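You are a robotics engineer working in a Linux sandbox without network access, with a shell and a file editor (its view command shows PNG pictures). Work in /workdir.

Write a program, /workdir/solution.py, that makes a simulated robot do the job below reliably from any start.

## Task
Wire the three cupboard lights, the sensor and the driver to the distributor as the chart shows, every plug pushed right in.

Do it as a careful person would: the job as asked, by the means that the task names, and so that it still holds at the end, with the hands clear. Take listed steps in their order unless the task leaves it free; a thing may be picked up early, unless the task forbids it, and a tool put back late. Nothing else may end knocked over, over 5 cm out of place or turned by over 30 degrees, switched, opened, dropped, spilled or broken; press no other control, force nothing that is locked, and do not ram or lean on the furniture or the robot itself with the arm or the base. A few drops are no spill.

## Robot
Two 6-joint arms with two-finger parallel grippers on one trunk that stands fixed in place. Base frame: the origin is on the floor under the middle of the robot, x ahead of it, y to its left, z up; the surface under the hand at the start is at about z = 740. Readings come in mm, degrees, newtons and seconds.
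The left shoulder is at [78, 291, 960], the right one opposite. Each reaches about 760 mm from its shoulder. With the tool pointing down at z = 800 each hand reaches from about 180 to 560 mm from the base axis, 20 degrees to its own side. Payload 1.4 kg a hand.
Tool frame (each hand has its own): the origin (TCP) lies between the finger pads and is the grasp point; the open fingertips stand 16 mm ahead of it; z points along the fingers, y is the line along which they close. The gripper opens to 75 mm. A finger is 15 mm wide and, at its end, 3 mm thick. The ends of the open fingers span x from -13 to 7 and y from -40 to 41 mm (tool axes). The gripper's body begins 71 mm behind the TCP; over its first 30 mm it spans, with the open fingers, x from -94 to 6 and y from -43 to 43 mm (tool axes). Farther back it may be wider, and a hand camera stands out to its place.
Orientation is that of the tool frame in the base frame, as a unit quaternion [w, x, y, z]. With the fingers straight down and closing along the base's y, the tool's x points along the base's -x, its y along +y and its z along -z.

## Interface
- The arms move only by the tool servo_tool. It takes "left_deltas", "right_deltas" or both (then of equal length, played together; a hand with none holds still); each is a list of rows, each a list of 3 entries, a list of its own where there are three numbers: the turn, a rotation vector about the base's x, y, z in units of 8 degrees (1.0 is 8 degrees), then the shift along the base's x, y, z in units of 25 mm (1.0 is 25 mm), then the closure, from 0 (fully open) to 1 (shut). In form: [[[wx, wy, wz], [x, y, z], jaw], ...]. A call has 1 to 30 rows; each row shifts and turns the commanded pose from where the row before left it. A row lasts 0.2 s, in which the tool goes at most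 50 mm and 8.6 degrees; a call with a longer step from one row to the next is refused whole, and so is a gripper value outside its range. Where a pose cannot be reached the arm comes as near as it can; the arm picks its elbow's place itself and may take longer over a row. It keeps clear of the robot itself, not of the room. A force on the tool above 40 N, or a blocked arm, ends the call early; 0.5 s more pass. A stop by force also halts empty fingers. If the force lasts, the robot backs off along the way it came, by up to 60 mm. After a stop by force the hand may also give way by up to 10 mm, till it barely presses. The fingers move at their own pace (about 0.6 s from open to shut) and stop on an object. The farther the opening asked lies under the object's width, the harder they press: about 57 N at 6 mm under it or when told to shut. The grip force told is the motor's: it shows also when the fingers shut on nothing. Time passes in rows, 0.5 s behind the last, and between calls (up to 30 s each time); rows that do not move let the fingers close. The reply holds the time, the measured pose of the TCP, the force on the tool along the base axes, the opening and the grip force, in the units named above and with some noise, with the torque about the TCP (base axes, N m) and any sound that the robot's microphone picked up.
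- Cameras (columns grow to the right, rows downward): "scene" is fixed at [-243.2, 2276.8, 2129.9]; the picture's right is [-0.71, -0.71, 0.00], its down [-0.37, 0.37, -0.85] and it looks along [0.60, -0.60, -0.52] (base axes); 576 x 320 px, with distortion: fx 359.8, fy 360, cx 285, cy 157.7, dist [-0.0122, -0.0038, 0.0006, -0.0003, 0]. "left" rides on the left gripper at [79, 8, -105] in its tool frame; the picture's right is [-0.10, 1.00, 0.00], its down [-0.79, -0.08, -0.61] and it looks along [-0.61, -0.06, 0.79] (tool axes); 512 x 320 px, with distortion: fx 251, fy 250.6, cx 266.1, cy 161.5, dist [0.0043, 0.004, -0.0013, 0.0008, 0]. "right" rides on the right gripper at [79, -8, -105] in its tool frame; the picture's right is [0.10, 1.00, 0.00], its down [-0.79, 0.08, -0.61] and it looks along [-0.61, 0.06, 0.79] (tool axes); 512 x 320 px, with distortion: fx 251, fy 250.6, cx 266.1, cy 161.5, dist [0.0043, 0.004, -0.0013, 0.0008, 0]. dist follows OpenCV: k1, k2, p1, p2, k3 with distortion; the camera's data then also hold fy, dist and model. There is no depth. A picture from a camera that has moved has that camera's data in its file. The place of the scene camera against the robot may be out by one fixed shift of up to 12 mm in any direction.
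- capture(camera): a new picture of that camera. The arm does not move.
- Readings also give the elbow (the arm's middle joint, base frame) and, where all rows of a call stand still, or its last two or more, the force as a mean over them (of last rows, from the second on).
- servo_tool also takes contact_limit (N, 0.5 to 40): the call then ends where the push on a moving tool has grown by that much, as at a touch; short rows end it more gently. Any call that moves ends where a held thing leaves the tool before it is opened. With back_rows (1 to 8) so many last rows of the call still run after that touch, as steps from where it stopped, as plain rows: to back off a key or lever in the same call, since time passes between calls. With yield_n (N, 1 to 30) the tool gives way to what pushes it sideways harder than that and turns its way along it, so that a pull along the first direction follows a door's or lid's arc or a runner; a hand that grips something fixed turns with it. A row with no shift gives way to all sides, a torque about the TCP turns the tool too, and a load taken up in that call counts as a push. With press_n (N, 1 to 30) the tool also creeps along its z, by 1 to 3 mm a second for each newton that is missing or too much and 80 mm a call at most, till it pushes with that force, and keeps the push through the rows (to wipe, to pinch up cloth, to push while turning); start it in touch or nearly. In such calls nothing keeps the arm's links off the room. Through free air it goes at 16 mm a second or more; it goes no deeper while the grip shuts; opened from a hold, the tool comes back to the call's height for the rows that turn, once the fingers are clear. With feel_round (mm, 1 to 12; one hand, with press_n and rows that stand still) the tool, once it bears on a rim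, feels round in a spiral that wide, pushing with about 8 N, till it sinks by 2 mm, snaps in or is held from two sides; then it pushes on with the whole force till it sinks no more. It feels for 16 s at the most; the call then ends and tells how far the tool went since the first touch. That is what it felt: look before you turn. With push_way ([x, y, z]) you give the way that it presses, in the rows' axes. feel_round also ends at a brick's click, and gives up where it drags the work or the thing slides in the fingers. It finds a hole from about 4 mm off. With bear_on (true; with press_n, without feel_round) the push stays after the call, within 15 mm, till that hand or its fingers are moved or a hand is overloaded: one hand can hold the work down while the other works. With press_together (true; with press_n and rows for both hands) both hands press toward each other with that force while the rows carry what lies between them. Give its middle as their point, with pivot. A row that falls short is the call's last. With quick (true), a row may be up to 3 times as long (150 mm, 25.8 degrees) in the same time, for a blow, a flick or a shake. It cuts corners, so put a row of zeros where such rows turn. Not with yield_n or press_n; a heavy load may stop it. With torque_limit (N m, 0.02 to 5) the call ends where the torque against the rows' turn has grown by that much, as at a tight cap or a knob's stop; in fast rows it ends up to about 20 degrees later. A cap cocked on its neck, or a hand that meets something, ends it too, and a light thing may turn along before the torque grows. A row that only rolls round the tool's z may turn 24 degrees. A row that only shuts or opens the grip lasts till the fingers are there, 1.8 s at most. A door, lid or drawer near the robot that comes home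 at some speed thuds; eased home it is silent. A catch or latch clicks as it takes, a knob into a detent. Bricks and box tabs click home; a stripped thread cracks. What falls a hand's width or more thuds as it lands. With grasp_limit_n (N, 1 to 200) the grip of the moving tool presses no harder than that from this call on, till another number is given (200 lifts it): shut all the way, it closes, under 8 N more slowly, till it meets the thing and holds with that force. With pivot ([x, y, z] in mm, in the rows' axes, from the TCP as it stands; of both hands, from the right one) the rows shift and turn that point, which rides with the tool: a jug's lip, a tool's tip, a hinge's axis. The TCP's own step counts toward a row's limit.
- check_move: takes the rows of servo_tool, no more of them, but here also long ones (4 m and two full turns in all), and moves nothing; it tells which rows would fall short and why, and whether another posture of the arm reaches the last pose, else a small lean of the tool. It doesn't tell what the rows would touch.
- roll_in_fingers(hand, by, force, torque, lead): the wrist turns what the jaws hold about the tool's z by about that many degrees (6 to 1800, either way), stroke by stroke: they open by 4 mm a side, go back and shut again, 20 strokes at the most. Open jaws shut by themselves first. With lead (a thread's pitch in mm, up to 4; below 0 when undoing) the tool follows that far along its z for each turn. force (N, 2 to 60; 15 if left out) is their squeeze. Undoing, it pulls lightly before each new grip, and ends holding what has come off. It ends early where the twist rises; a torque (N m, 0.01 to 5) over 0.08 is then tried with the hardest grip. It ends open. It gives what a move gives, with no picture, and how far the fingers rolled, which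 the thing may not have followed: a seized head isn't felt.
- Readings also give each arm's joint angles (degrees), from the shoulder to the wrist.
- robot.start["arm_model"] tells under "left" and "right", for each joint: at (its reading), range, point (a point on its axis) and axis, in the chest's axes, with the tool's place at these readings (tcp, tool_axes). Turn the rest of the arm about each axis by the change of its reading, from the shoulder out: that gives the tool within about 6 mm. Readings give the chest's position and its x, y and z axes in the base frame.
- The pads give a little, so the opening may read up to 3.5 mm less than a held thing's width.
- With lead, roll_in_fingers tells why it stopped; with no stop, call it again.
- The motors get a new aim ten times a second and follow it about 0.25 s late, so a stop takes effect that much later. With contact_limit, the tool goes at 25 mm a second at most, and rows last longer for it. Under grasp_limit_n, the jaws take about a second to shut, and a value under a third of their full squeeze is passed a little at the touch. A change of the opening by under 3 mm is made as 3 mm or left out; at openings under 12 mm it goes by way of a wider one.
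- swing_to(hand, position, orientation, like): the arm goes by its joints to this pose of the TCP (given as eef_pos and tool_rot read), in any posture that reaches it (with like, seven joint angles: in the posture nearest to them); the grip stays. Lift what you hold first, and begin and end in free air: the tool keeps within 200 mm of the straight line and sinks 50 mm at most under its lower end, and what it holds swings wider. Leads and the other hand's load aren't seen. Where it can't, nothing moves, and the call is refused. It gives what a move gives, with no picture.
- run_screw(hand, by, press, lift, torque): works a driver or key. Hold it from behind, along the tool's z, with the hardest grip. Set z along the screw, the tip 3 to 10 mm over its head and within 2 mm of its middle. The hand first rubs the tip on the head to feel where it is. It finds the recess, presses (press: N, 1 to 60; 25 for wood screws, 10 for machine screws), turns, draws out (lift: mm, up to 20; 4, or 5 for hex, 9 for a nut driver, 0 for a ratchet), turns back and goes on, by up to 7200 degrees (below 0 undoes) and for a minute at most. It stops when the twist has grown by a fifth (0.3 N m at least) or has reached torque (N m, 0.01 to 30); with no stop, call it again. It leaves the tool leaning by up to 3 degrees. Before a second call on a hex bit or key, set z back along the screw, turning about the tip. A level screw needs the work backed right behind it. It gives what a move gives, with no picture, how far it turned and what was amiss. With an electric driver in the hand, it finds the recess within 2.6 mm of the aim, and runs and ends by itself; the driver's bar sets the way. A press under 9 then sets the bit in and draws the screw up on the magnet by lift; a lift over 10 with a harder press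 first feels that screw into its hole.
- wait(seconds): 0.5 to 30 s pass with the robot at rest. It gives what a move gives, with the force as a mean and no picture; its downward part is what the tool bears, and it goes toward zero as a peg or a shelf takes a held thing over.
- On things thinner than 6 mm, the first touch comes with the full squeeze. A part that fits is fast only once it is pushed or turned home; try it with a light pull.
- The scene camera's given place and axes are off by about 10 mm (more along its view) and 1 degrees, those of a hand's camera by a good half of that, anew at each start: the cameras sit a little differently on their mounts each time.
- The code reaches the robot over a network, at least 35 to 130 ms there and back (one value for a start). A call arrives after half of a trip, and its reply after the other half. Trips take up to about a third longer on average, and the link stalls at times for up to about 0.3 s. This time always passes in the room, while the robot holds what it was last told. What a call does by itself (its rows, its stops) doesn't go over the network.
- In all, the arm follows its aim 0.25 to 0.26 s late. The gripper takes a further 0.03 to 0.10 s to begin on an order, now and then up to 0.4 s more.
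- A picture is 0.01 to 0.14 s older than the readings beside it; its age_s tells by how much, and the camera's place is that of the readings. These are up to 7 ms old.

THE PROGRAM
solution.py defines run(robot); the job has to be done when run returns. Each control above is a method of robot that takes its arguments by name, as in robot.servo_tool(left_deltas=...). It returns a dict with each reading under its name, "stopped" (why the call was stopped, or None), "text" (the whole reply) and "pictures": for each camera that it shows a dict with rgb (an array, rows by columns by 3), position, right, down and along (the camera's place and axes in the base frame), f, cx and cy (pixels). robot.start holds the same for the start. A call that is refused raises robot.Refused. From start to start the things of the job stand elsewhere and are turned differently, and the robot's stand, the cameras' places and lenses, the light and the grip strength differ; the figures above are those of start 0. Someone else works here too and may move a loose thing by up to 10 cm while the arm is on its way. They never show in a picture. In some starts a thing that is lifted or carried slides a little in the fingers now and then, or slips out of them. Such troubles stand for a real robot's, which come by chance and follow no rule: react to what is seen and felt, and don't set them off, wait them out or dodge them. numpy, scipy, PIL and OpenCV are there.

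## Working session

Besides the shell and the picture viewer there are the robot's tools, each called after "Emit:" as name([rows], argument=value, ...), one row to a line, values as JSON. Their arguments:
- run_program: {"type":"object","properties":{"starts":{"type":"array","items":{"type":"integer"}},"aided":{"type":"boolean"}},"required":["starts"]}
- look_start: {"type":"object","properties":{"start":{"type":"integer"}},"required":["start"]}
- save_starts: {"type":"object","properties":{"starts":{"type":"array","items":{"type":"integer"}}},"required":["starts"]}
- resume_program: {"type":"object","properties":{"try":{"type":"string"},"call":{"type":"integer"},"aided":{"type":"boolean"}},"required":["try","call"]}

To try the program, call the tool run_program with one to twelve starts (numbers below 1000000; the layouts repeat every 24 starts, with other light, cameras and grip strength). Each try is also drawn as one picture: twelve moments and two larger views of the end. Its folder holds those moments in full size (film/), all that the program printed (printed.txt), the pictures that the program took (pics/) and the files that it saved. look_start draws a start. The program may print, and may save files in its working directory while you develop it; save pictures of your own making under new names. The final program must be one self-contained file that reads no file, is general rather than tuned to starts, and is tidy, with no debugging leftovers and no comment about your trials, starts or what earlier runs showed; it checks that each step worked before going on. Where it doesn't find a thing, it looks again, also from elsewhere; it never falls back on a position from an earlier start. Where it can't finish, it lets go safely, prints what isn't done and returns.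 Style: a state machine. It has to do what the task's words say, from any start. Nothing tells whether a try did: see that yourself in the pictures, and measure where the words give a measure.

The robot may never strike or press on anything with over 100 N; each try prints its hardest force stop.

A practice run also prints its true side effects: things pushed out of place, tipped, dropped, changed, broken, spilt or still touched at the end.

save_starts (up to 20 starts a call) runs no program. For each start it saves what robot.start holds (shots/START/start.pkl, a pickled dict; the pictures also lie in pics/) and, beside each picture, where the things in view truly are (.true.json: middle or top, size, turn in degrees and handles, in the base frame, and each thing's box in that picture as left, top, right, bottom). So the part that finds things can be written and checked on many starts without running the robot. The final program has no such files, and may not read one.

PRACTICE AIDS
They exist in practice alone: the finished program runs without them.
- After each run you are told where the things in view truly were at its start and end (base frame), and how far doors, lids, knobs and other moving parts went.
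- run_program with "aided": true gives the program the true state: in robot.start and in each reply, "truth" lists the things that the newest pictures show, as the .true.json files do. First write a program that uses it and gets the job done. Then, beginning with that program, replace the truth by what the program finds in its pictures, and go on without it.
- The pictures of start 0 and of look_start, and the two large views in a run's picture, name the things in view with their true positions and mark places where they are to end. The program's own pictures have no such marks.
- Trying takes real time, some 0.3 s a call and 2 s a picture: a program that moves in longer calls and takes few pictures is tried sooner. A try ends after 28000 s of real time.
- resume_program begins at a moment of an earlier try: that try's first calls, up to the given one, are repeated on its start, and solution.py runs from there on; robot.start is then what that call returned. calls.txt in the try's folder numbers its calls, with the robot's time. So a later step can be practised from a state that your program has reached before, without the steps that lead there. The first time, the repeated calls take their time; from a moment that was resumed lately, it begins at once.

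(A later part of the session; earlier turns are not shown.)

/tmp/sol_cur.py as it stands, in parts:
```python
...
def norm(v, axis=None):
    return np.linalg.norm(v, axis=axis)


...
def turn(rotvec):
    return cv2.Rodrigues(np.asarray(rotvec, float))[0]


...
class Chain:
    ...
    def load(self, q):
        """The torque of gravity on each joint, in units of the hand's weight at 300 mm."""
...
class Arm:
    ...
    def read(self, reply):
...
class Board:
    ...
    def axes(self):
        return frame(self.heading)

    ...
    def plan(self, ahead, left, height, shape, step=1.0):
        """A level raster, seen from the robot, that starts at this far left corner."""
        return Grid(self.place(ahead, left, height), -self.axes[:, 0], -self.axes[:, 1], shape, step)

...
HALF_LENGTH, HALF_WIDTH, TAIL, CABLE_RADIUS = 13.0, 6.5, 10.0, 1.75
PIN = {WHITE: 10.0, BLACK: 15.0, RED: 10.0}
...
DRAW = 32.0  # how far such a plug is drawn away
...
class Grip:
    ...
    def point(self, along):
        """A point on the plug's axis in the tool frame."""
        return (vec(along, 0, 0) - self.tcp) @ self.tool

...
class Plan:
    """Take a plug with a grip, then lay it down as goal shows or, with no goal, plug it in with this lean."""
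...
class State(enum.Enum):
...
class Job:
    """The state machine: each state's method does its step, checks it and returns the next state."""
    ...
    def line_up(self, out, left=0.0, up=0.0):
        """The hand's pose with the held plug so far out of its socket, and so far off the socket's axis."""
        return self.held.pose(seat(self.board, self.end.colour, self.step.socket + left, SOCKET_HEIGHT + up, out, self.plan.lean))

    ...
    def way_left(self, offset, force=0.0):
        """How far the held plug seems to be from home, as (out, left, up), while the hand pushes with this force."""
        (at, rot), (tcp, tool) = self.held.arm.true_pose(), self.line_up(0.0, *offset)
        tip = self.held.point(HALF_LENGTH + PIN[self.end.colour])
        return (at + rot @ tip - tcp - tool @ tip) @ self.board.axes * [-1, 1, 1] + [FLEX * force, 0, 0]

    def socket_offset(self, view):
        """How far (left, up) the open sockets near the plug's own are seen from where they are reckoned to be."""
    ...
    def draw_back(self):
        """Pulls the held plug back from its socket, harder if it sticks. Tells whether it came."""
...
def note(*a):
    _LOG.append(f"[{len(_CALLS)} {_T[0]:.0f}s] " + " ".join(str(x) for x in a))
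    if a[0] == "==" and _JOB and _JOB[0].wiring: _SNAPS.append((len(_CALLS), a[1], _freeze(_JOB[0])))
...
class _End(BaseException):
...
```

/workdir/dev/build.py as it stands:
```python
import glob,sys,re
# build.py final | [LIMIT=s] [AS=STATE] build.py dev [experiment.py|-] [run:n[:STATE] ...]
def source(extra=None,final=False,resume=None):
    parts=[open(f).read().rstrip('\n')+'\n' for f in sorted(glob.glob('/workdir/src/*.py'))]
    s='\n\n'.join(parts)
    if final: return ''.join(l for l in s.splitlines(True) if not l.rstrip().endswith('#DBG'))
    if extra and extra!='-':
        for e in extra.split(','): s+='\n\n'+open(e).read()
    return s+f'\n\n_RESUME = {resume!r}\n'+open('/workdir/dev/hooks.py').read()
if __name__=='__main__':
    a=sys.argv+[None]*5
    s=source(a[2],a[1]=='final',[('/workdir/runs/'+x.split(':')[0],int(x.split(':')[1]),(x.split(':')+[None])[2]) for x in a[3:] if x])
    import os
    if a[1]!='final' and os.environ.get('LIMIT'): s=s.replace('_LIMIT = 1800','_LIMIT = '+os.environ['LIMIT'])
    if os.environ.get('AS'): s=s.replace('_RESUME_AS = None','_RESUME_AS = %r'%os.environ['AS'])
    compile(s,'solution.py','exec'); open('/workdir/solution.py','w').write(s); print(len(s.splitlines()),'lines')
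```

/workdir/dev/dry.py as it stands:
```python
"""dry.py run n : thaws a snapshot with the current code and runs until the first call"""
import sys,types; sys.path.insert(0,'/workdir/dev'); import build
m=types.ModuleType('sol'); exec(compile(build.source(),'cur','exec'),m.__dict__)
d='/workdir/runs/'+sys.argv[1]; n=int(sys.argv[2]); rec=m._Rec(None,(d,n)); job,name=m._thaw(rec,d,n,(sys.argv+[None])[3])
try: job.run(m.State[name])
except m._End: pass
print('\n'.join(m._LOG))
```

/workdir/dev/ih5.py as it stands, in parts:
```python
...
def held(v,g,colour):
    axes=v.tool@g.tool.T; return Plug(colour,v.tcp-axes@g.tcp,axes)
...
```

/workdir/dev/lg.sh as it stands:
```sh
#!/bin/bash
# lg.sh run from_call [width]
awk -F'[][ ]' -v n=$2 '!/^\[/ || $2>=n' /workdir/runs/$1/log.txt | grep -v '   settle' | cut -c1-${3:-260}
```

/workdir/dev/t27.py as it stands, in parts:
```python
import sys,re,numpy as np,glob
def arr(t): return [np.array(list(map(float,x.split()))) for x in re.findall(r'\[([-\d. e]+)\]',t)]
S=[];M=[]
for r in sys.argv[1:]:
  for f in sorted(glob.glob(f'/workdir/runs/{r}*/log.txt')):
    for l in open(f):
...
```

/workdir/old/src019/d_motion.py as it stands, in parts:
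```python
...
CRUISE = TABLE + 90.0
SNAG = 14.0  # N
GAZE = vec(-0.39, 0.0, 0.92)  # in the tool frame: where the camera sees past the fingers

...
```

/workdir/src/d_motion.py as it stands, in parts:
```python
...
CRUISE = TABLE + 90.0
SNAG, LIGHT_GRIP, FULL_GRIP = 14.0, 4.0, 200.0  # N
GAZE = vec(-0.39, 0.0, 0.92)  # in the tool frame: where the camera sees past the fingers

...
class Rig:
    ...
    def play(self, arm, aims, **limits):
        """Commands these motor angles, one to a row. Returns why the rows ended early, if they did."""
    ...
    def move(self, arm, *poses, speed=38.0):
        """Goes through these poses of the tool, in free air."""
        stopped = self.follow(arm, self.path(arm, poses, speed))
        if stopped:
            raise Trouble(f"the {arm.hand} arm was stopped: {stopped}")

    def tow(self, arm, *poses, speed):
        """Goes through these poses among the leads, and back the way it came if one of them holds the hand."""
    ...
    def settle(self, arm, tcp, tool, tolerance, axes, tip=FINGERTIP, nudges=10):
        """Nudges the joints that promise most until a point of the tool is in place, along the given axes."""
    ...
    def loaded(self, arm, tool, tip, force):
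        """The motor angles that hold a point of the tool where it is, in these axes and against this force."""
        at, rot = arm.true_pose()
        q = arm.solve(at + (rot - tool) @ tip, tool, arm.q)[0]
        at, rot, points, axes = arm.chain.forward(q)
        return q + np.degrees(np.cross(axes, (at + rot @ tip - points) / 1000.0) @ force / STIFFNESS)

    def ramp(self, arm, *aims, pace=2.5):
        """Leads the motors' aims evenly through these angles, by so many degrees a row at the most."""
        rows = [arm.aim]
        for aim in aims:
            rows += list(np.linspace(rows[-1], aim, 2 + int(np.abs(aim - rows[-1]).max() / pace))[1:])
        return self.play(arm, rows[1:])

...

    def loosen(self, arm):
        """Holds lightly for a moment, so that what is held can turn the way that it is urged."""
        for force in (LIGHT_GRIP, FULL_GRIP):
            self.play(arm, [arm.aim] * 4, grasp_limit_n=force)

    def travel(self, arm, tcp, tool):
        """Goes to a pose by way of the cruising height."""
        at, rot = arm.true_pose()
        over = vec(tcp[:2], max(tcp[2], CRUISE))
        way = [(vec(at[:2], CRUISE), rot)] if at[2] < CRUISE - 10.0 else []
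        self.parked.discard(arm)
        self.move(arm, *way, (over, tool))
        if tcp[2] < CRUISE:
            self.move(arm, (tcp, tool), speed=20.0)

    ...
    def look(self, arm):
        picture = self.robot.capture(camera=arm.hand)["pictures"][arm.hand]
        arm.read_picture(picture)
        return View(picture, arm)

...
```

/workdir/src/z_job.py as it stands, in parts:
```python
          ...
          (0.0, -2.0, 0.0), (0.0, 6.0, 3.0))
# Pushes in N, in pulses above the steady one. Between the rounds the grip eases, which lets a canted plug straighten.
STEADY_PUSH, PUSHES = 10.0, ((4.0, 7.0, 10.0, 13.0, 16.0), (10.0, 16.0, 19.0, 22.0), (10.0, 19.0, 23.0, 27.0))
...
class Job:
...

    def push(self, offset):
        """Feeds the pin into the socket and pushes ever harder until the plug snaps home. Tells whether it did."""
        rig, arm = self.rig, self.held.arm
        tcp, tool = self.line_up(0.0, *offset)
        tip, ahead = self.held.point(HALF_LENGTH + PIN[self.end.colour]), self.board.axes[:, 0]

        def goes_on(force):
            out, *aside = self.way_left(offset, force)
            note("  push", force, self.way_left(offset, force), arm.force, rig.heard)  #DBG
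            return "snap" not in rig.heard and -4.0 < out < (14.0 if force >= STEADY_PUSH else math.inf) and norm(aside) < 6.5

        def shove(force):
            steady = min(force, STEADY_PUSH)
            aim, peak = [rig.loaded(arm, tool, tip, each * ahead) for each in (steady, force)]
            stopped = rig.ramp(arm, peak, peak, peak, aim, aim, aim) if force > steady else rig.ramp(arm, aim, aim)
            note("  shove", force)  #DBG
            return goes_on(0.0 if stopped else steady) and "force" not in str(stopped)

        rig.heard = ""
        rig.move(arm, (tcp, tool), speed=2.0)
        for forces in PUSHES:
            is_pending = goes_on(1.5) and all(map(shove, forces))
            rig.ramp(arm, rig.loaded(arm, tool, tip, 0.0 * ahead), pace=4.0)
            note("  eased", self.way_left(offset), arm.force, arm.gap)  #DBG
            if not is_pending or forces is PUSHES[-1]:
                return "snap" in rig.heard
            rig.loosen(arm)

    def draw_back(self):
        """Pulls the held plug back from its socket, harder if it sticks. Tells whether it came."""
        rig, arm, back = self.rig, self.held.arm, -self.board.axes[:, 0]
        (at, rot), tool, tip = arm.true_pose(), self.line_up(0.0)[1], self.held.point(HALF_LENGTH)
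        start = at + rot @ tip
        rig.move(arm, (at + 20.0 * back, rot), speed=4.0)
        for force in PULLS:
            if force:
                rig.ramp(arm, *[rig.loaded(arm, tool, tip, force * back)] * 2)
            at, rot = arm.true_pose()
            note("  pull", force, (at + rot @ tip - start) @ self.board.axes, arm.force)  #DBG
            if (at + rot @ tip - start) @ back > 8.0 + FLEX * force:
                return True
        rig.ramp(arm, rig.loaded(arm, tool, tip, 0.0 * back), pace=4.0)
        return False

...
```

View /workdir/view/b.png

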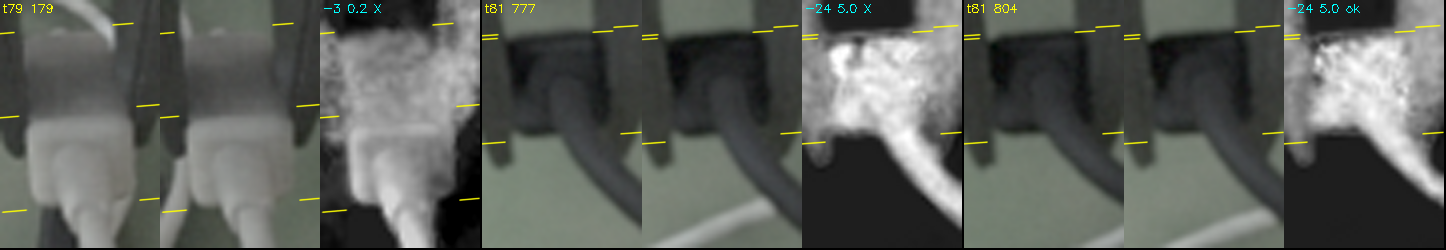

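```bash
cd /workdir && dev/lg.sh 023_start81 773 110 | grep -v shove; python3 - <<'EOF'
import pickle
s,c=pickle.load(open('/workdir/runs/023_start81/calls.pkl','rb'))
for i,(n,k,r) in enumerate(c,1):
    if i>773 and 'grasp_limit_n' in k: print(i,k['grasp_limit_n'],r['left_grasp_force'],r['left_finger_gap'],r['left_eef_pos'],r['left_tool_rot'],r['t'])
EOF
```

```text
[773 1253s] == GAUGE
[777 1258s] in hand -24.0 5.0 0.65 1.35 12.0 | -8.254782601097045 0.0 13.699191349653898 -0.8896484186879869 0
[777 1258s] == INSERT
[779 1262s] offsets [(16.0, array([ 0.1, -1.1]))]
[783 1268s] probe [0.0, 0.8] (0.0, 0)
[784 1270s]   push 1.5 [10.08  0.14 -2.89] [-7.   1.8  4.3] 
[785 1272s]   push 4.0 [ 7.97  0.64 -2.86] [-4.8  0.   1.2] 
[786 1273s]   push 7.0 [ 7.85  1.57 -2.35] [-10.1   1.2   2. ] 
[787 1274s]   push 10.0 [ 7.56  2.26 -2.04] [-15.    1.6   2.8] 
[788 1276s]   push 10.0 [ 7.12  2.37 -1.94] [-13.5   0.9   3.1] 
[789 1278s]   push 10.0 [ 6.43  2.48 -2.09] [-17.5   3.6   6.3] 
[790 1279s]   eased [ 5.1   0.57 -3.87] [-9.7  2.3  6.7] 12.0
[792 1282s]   push 1.5 [ 5.61  0.52 -3.57] [-7.9  1.   4.6] 
[793 1284s]   push 10.0 [ 6.6   2.17 -2.3 ] [-16.6   3.3   6.2] 
[794 1286s]   push 10.0 [ 6.42  2.33 -2.04] [-15.7   1.9   3.5] 
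[795 1288s]   push 10.0 [ 5.75  2.67 -2.35] [-17.6   0.6   6. ] 
[796 1291s]   push 10.0 [ 4.28  2.56 -2.23] [-18.3   2.5   6.7] 
[797 1293s]   eased [ 2.8   0.33 -3.61] [-9.6  1.4  6.1] 12.0
[799 1295s]   push 1.5 [ 3.31  0.45 -3.59] [-7.1  1.2  5. ] 
[800 1297s]   push 10.0 [ 4.34  2.27 -2.23] [-13.4   1.4   3.6] 
[801 1300s]   push 10.0 [ 3.74  2.42 -2.41] [-16.9   3.8   7. ] 
[802 1303s]   push 10.0 [ 3.76  2.55 -2.24] [-15.9   1.3   3.9] 
[803 1307s]   push 10.0 [ 3.4   2.48 -2.48] [-18.5   3.4   6.8] 
[804 1308s]   eased [ 2.06  0.5  -3.51] [-7.1  2.   5. ] 12.0
[805 1310s]   pull 0.0 [-1.55 -1.61  0.88] [10.7 -2.1 -7.7]
[806 1311s]   pull 5.0 [-2.05 -2.58  0.8 ] [ 9.4 -0.7 -4. ]
[807 1313s]   pull 9.0 [-4.85 -3.6  -0.93] [11.2  1.5 -2.6]
[808 1314s]   pull 13.0 [-44.86  -5.93 -18.51] [1.9 0.3 4.5]
[808 1314s] == GAUGE
[812 1322s] in hand -16.0 2.75 0.65 1.2 12.0 | -8.254782601097045 0.0 13.699191349653898 -0.8896484186879869 0
[812 1322s] == INSERT
[814 1326s] offsets [(16.0, array([ 1.2, -0.8]))]
[824 1337s] probe [0.0, 3.8] (0.0, 0)
[825 1340s]   push 1.5 [10.51 -0.31 -3.92] [-6.   4.   2.3] 
[826 1342s]   push 4.0 [ 9.78  0.61 -4.37] [-5.5  0.3  1.7] 
[827 1343s]   push 7.0 [ 9.55  1.2  -4.13] [-9.8  1.4  3.2] 
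[828 1344s]   push 10.0 [ 8.7   1.95 -3.94] [-15.2   1.1   4.1] 
[829 1346s]   push 10.0 [ 8.56  2.06 -3.84] [-13.8   1.9   3.6] 
[830 1349s]   push 10.0 [ 8.48  2.15 -3.83] [-15.1   2.7   5.4] 
[831 1350s]   eased [ 7.19  0.31 -5.2 ] [-8.4 -0.4  6.2] 12.0
[833 1353s]   push 1.5 [ 7.69  0.52 -5.79] [-4.4  0.3  3.1] 
[834 1354s]   push 10.0 [ 7.83  1.93 -4.81] [-15.4   3.9   4. ] 
[835 1357s]   push 10.0 [ 7.7   2.02 -4.62] [-16.1   3.3   4. ] 
[836 1360s]   push 10.0 [ 7.72  2.2  -4.8 ] [-16.4   2.7   4.9] 
[837 1364s]   push 10.0 [ 7.54  1.94 -4.81] [-16.1   2.6   4. ] 
[838 1365s]   eased [ 6.52 -0.09 -5.71] [-6.5  1.1  4. ] 12.0
[840 1368s]   push 1.5 [ 6.99 -0.09 -5.6 ] [-4.6  1.5  1.1] 
[841 1369s]   push 10.0 [ 7.54  1.78 -4.62] [-13.5   1.7   2.3] 
[842 1372s]   push 10.0 [ 7.15  2.   -4.76] [-16.5   3.    4.6] 
[843 1376s]   push 10.0 [ 7.02  2.06 -4.7 ] [-18.3   2.8   5.1] 
[843 1376s] TIME LIMIT
[843 1376s] cpu 1.490662248
791 4.0 7.7 12.7 [453.3, 54.7, 777.6] [0.442, 0.038, 0.896, 0.015] 1280.5
792 200.0 60.0 12.0 [453.3, 54.7, 777.6] [0.442, 0.038, 0.896, 0.014] 1281.9
798 4.0 7.8 12.7 [455.8, 54.5, 777.7] [0.442, 0.038, 0.896, 0.015] 1294.0
799 200.0 60.2 12.0 [455.8, 54.5, 777.7] [0.442, 0.038, 0.896, 0.015] 1295.3
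832 4.0 6.8 12.7 [451.6, 55.2, 782.3] [0.376, 0.044, 0.925, 0.009] 1351.4
833 200.0 60.4 12.0 [451.6, 55.2, 782.3] [0.376, 0.044, 0.925, 0.009] 1352.8
839 4.0 7.5 12.7 [452.2, 54.8, 782.1] [0.378, 0.044, 0.925, 0.012] 1366.2
840 200.0 60.2 12.0 [452.3, 54.8, 782.2] [0.378, 0.044, 0.925, 0.012] 1367.6
```

```bash
cd /workdir && cat > dev/x_jam.py <<'EOF'
TRIALS = [(g, d, p) for g, d in ((200, 0), (25, 0), (200, 4), (25, 4), (15, 0)) for p in (7, -7, 0)]
def _insert(self):
    rig, end, arm, pin = self.rig, self.end, self.held.arm, PIN[self.end.colour]
    if not TRIALS: raise _End()
    limit, dither, pitch = TRIALS.pop(0)
    self.plan = Plan(0, self.held, (pitch, self.plan.lean[1]))
    rig.tow(arm, self.line_up(60.0, 26.0 * arm.side, 24.0), self.line_up(32.0, 26.0 * arm.side, 16.0), speed=12.0)
    offset = self.socket_offset(rig.look(arm)) + (0, 0.0)
    rig.move(arm, self.line_up(pin + 18.0, offset[0], 12.0), self.line_up(pin + 10.0, *offset), speed=10.0)
    rig.move(arm, self.line_up(pin + 5.0, *offset), speed=3.0)
    rig.settle(arm, *self.line_up(pin + 5.0, *offset), (1.8, 0.5, 0.5), self.board.axes, self.held.point(HALF_LENGTH + pin), nudges=5)
    tcp, tool = self.line_up(0.0, *offset)
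    tip, ahead = self.held.point(HALF_LENGTH + pin), self.board.axes[:, 0]
    rig.heard = ""
    rig.move(arm, (tcp, tool), speed=2.0)
    rig.play(arm, [arm.aim] * 2, grasp_limit_n=limit)
    line = f"TRIAL grip {limit} dither {dither} pitch {pitch} droop {end.droop}: {self.way_left(offset, 1.5).round(1)}"
    for force in (4, 7, 10, 13, 16, 19, 22, 25):
        steady = min(force, 10)
        aim, peak = [rig.loaded(arm, tool, tip, each * ahead) for each in (steady, force)]
        up, down = [rig.loaded(arm, turn(self.board.axes[:, 1] * math.radians(a)) @ tool, tip, force * ahead) for a in (dither, -dither)]
        stopped = rig.ramp(arm, peak, up, peak, down, peak, aim, aim, aim) if dither and force >= 10 else rig.ramp(arm, peak, peak, peak, aim, aim, aim) if force > steady else rig.ramp(arm, aim, aim)
        out, *aside = self.way_left(offset, 0 if stopped else steady)
        line += f" {force}:{out:.1f}" + "!" * bool(stopped)
        if "snap" in rig.heard or norm(aside) > 6.5 or out < -6: break
    rig.ramp(arm, rig.loaded(arm, tool, tip, 0.0 * ahead), pace=4.0)
    note(line, rig.heard, self.way_left(offset).round(1))
    rig.play(arm, [arm.aim] * 2, grasp_limit_n=200)
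    global PULLS
    PULLS = (0.0, 5.0, 9.0, 13.0, 16.0, 19.0)
    if not self.draw_back(): raise _End()
    return State.GAUGE
Job.insert = _insert
EOF
LIMIT=900 python3 dev/build.py dev dev/x_jam.py 022_start81:773
```

```text
2249 lines
```

Emit:
resume_program(try="022_start81", call=773)

```text
start 81: the program ran to its end; ended at 1887 s after 357 calls; force stops 2, the hardest at 40 N; side effects: light black b is still touched; picture: runs/024_start81/film.png
truly, at the start (base frame, mm): white lead middle [303.0, 129.0, 743.0]; white plug middle [294.0, 365.0, 746.0], turned -39.0 degrees; white plug middle [335.0, -104.0, 747.0], turned 103.0 degrees; white lead middle [413.0, 152.0, 742.0]; white plug middle [470.0, 381.0, 746.0], turned -117.0 degrees; white plug middle [358.0, -77.0, 746.0], turned 53.0 degrees; white lead middle [322.0, -29.0, 742.0]; white plug middle [372.0, 202.0, 746.0], turned 166.0 degrees; white plug middle [272.0, -260.0, 746.0], turned -126.0 degrees; black lead middle [451.0, 92.0, 743.0]; black plug middle [448.0, 246.0, 746.0], turned -126.0 degrees; black plug middle [454.0, -62.0, 746.0], turned 104.0 degrees; red lead middle [421.0, -237.0, 747.0]; red plug middle [333.0, -242.0, 746.0], turned 52.0 degrees; wiring chart middle [711.0, 233.0, 872.0], turned -89.0 degrees; manifold leaflet middle [709.0, -210.0, 873.0], turned 90.0 degrees
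truly, at the end (base frame, mm): white lead middle [374.0, 105.0, 758.0]; white plug middle [468.0, 274.0, 771.0], turned -73.0 degrees; white plug middle [468.0, -38.0, 771.0], turned -29.0 degrees; white lead middle [367.0, 144.0, 751.0]; white plug middle [467.0, 191.0, 771.0], turned -16.0 degrees; white lead middle [364.0, -121.0, 752.0]; white plug middle [468.0, -70.0, 771.0], turned -58.0 degrees; white plug middle [468.0, -245.0, 771.0], turned 42.0 degrees; black lead middle [348.0, 102.0, 769.0]; black plug middle [409.0, 219.0, 746.0], turned -38.0 degrees; black plug middle [373.0, 71.0, 799.0], turned -179.0 degrees; red lead middle [424.0, -219.0, 747.0]; red plug middle [427.0, -174.0, 746.0], turned -58.0 degrees; blue rag middle [38.0, -679.0, 843.0], its own corners [[142.0, -559.0, 843.0], [-75.0, -573.0, 844.0], [-63.0, -792.0, 843.0], [155.0, -779.0, 844.0]], 100% lying open; wiring chart middle [711.0, 233.0, 872.0], turned -89.0 degrees; manifold leaflet middle [709.0, -210.0, 873.0], turned 90.0 degrees
dev time limit
```

```bash
cd /workdir && dev/lg.sh 024_start81 773 200 | grep "TRIAL\|TROUBLE\|stopped\|in hand" | cut -d'|' -f1
```

```text
[777 1258s] in hand -23.0 5.5 0.6 1.38 12.0 
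[794 1289s] TRIAL grip 200 dither 0 pitch 7 droop 23.0: [11.6  0.1 -1.7] 4:11.6 7:11.3 10:11.6 13:10.9 16:10.8 19:10.8 22:10.9 25:10.7  [ 9.1  0.1 -1.9]
[801 1301s] in hand -24.0 5.0 0.6 1.3 12.0 
[821 1337s] TRIAL grip 200 dither 0 pitch -7 droop 24.0: [10.7  0.6 -1.9] 4:9.6 7:8.6 10:8.8 13:8.5 16:8.4 19:8.5 22:8.5 25:8.4  [ 7.5  0.5 -2.7]
[828 1348s] in hand -24.0 4.75 0.68 1.26 12.0 
[843 1375s] TRIAL grip 200 dither 0 pitch 0 droop 24.0: [ 9.8  0.  -2.2] 4:7.6 7:7.3 10:6.9 13:6.5 16:6.0 19:3.6 22:2.3 snap [ 1.3 -0.4 -2.5]
[852 1391s] in hand -24.0 5.0 0.68 1.3 12.0 
[867 1419s] TRIAL grip 25 dither 0 pitch 7 droop 24.0: [11.2 -1.1 -1.9] 4:12.0 7:12.8 10:12.6 13:11.6 16:10.6 19:10.4 22:10.4 25:10.4  [ 8.7 -0.7 -1.3]
[873 1429s] in hand -24.0 5.0 0.67 1.29 12.0 
[893 1465s] TRIAL grip 25 dither 0 pitch -7 droop 24.0: [10.6  0.7 -0.9] 4:10.7 7:10.0 10:10.0 13:9.9 16:9.7 19:9.6 22:9.6 25:9.5  [ 8.4  0.8 -2.3]
[901 1478s] in hand -24.0 4.75 0.74 1.39 12.0 
[917 1501s] TRIAL grip 25 dither 0 pitch 0 droop 24.0: [12.5  0.6 -1.9] 4:6.7 7:5.9 10:3.5 13:1.3 snap [-0.6  1.4 -1.8]
[926 1516s] in hand -24.0 5.0 0.76 1.41 12.0 
[941 1544s] TRIAL grip 200 dither 4 pitch 7 droop 24.0: [10.5  0.2 -1.3] 4:10.7 7:10.9 10:8.3 13:1.9 snap [-0.4  0.7  1.4]
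[950 1559s] in hand -23.0 6.25 0.71 1.5 12.0 
[960 1574s] TRIAL grip 200 dither 4 pitch -7 droop 23.0: [13.2 -1.1 -7.3] 4:13.8  [12.7 -0.4 -7.6]
[966 1584s] in hand -23.0 6.5 0.69 1.36 12.0 
[984 1623s]   stopped: stopped in row 6 (left hand): the force on the tool passed its limit at 40 N (the readings are from after the 
[986 1630s] TRIAL grip 200 dither 4 pitch 0 droop 23.0: [13.8 -1.1 -6.5] 4:14.5 7:14.7 10:15.0 13:14.7 16:14.8 19:14.9 22:13.2! 25:15.5  [14.3 -1.1 -7.2]
[992 1640s] in hand -23.0 6.5 0.64 1.37 12.0 
[1007 1667s] TRIAL grip 25 dither 4 pitch 7 droop 23.0: [14.1 -0.8 -6. ] 4:14.6 7:15.4 10:15.5 13:15.1  [13.6 -5.1 -8.6]
[1014 1680s] in hand -23.0 6.25 0.74 1.45 12.0 
[1027 1704s] TRIAL grip 25 dither 4 pitch -7 droop 23.0: [11.8  0.2  0.6] 4:10.5 7:10.1 10:8.0 13:0.1 snap [-0.9  0.6 -4.7]
[1037 1722s] in hand -20.0 6.25 0.68 1.52 12.0 
[1049 1746s] TRIAL grip 25 dither 4 pitch 0 droop 20.0: [ 7.9  0.6 -1.8] 4:6.3 7:6.1 10:3.9 13:-0.2 snap [-1.8  0.3 -1.4]
[1058 1761s] in hand -23.0 6.0 0.8 1.5 12.0 
[1073 1790s] TRIAL grip 15 dither 0 pitch 7 droop 23.0: [ 9.7 -0.2 -2.1] 4:10.2 7:10.5 10:10.6 13:9.9 16:9.3 19:8.9 22:8.5 25:8.6  [ 6.8  0.3 -1.3]
[1079 1800s] in hand -23.0 5.75 0.74 1.4 12.0 
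[1096 1832s]   stopped: stopped in row 7 (left hand): the force on the tool passed its limit at 40 N (the readings are from after the 
[1097 1832s] TRIAL grip 15 dither 0 pitch -7 droop 23.0: [ 8.8 -0.5 -1.9] 4:8.1 7:8.3 10:8.1 13:6.9 16:6.9 19:6.8 22:1.7 25:-7.5! snap [-6.9  0.2 -2.6]
[1105 1846s] in hand -19.0 3.0 0.7 1.58 12.0 
[1123 1875s] TRIAL grip 15 dither 0 pitch 0 droop 19.0: [ 4.1 -0.  -2.2] 4:4.5 7:3.8 10:0.5 13:-1.5 16:-1.8 19:-5.2 snap [-6.6 -0.  -1.8]
[1130 1887s] in hand -22.0 3.0 0.82 1.6 12.0 
```

```bash
cd /workdir && cat > dev/ed.py <<'EOF'
path=None
def edit(p):
    global s,path
    if path: open(path,'w').write(s)
    path=p and '/workdir/'+p
    if p: s=open(path).read()
def rep(a,b):
    global s
    assert s.count(a)==1,(s.count(a),a)
    s=s.replace(a,b)
def between(a,b,new):
    global s
    i=s.index(a); j=s.index(b,i); s=s[:i]+new+s[j:]
EOF
python3 - <<'EOF'
exec(open('/workdir/dev/ed.py').read())
edit('src/d_motion.py')
between('    def loosen(self','    def travel(self','''    def squeeze(self, arm, force):
        self.play(arm, [arm.aim] * 2, grasp_limit_n=force)

''')
rep('''SNAG, LIGHT_GRIP, FULL_GRIP = 14.0, 4.0, 200.0  # N
''','''SNAG = 14.0  # N
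''')
edit('src/z_job.py')
between('# Pushes in N','PULLS =','''# Each push as (N, pitch, yaw): the hand rocks by these angles, and holds less hard, so that a canted pin straightens.
PUSHES = ((4, 0, 0), (7, 0, 0), (10, 3, 0), (13, 4, 0), (16, 5, 0), (16, 4, 2), (19, 4, -2), (22, 5, 0), (25, 3, 0))
STEADY_PUSH, PUSHING_GRIP, FULL_GRIP = 10.0, 27.0, 200.0  # N; harder pushes come as pulses
''')
between('    def push(self, offset):','    def draw_back(self):','''    def push(self, offset):
        """Feeds the pin into the socket and pushes ever harder until the plug snaps home. Tells whether it did."""
        rig, arm = self.rig, self.held.arm
        tcp, tool = self.line_up(0.0, *offset)
        tip, ahead = self.held.point(HALF_LENGTH + PIN[self.end.colour]), self.board.axes[:, 0]
        rig.heard, steady, stopped = "", 1.5, None
        rig.squeeze(arm, PUSHING_GRIP)
        rig.move(arm, (tcp, tool), speed=2.0)
        for force, pitch, yaw in PUSHES:
            out, *aside = self.way_left(offset, 0.0 if stopped else steady)
            note("  push", steady, self.way_left(offset, 0.0 if stopped else steady), arm.force, rig.heard)  #DBG
            astray = out < -5.0 or norm(aside) > 6.5 or (out > 14.0 and force > STEADY_PUSH)
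            if "snap" in rig.heard or astray or "force" in str(stopped):
                break
            note("  shove", force)  #DBG
            steady, rock = min(force, STEADY_PUSH), turn(self.board.axes @ np.radians([0.0, pitch, yaw]))
            peak, one_way, other_way = [rig.loaded(arm, spin @ tool, tip, force * ahead) for spin in (np.eye(3), rock, rock.T)]
            pulse = [peak, one_way, peak, other_way, peak] if pitch else []
            stopped = rig.ramp(arm, *pulse, *[rig.loaded(arm, tool, tip, steady * ahead)] * 2)
        rig.ramp(arm, rig.loaded(arm, tool, tip, 0.0 * ahead), pace=4.0)
        rig.squeeze(arm, FULL_GRIP)
        note("  eased", self.way_left(offset), arm.force, arm.gap, rig.heard)  #DBG
        return "snap" in rig.heard

''')
edit(None)
EOF
cat > dev/pu.py <<'EOF'
"""pu.py runs... : one line a probe (ALL=1: also the first-time successes)"""
import sys,re,os,glob,numpy as np,collections
def arr(t): return [np.array(list(map(float,x.split()))) for x in re.findall(r'\[([-\d. e]+)\]',t)]
C=collections.Counter(); F=[]
for r in sys.argv[1:]:
  for f in sorted(glob.glob(f'/workdir/runs/{r}*/log.txt')):
    n=0; line=''; hand=''
    for l in open(f):
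        if not l.startswith('['): continue
        k,t=l[1:].split()[0],l.split('] ',1)[1]
        if t.startswith('plan '): col=t.split()[1]; plan=f.split('/')[-2].split('start')[1]+' '+col+' '+' '.join(t.split(' to ')[1].split()[:2]); n=0
        if t.startswith('in hand'): x=t.split(); hand=f'@{k} p{x[2]} r{x[3]} f{x[4]}/{x[5]} g{x[6]}'
        if t.startswith('== RESEAT'): line='RESEAT'; sh=0; n=9
        if t.startswith('probe'): n+=1; line=t[6:].strip().replace(' ',''); sh=0
        if t.startswith('  shove'): sh=int(t.split()[1])
        if t.startswith('  push'): a=arr(t)[0]; line+=f' {sh}:{a[0]:.1f},{a[1]:.0f},{a[2]:.0f}'
        if 'stopped:' in t and line: line+=' !'+('blk' if 'blocked' in t else '40N')
        if t.startswith('  eased'):
            ok='snap' in t; C[col,min(n,3),ok]+=1
            if ok: F.append(sh)
            if n>1 or not ok or os.environ.get('ALL'): print(plan,hand,line,'SNAP'*ok)
            line=''
print(sorted(C.items())); print(sorted(collections.Counter(F).items()))
EOF
python3 dev/build.py dev
```

```text
2209 lines
```

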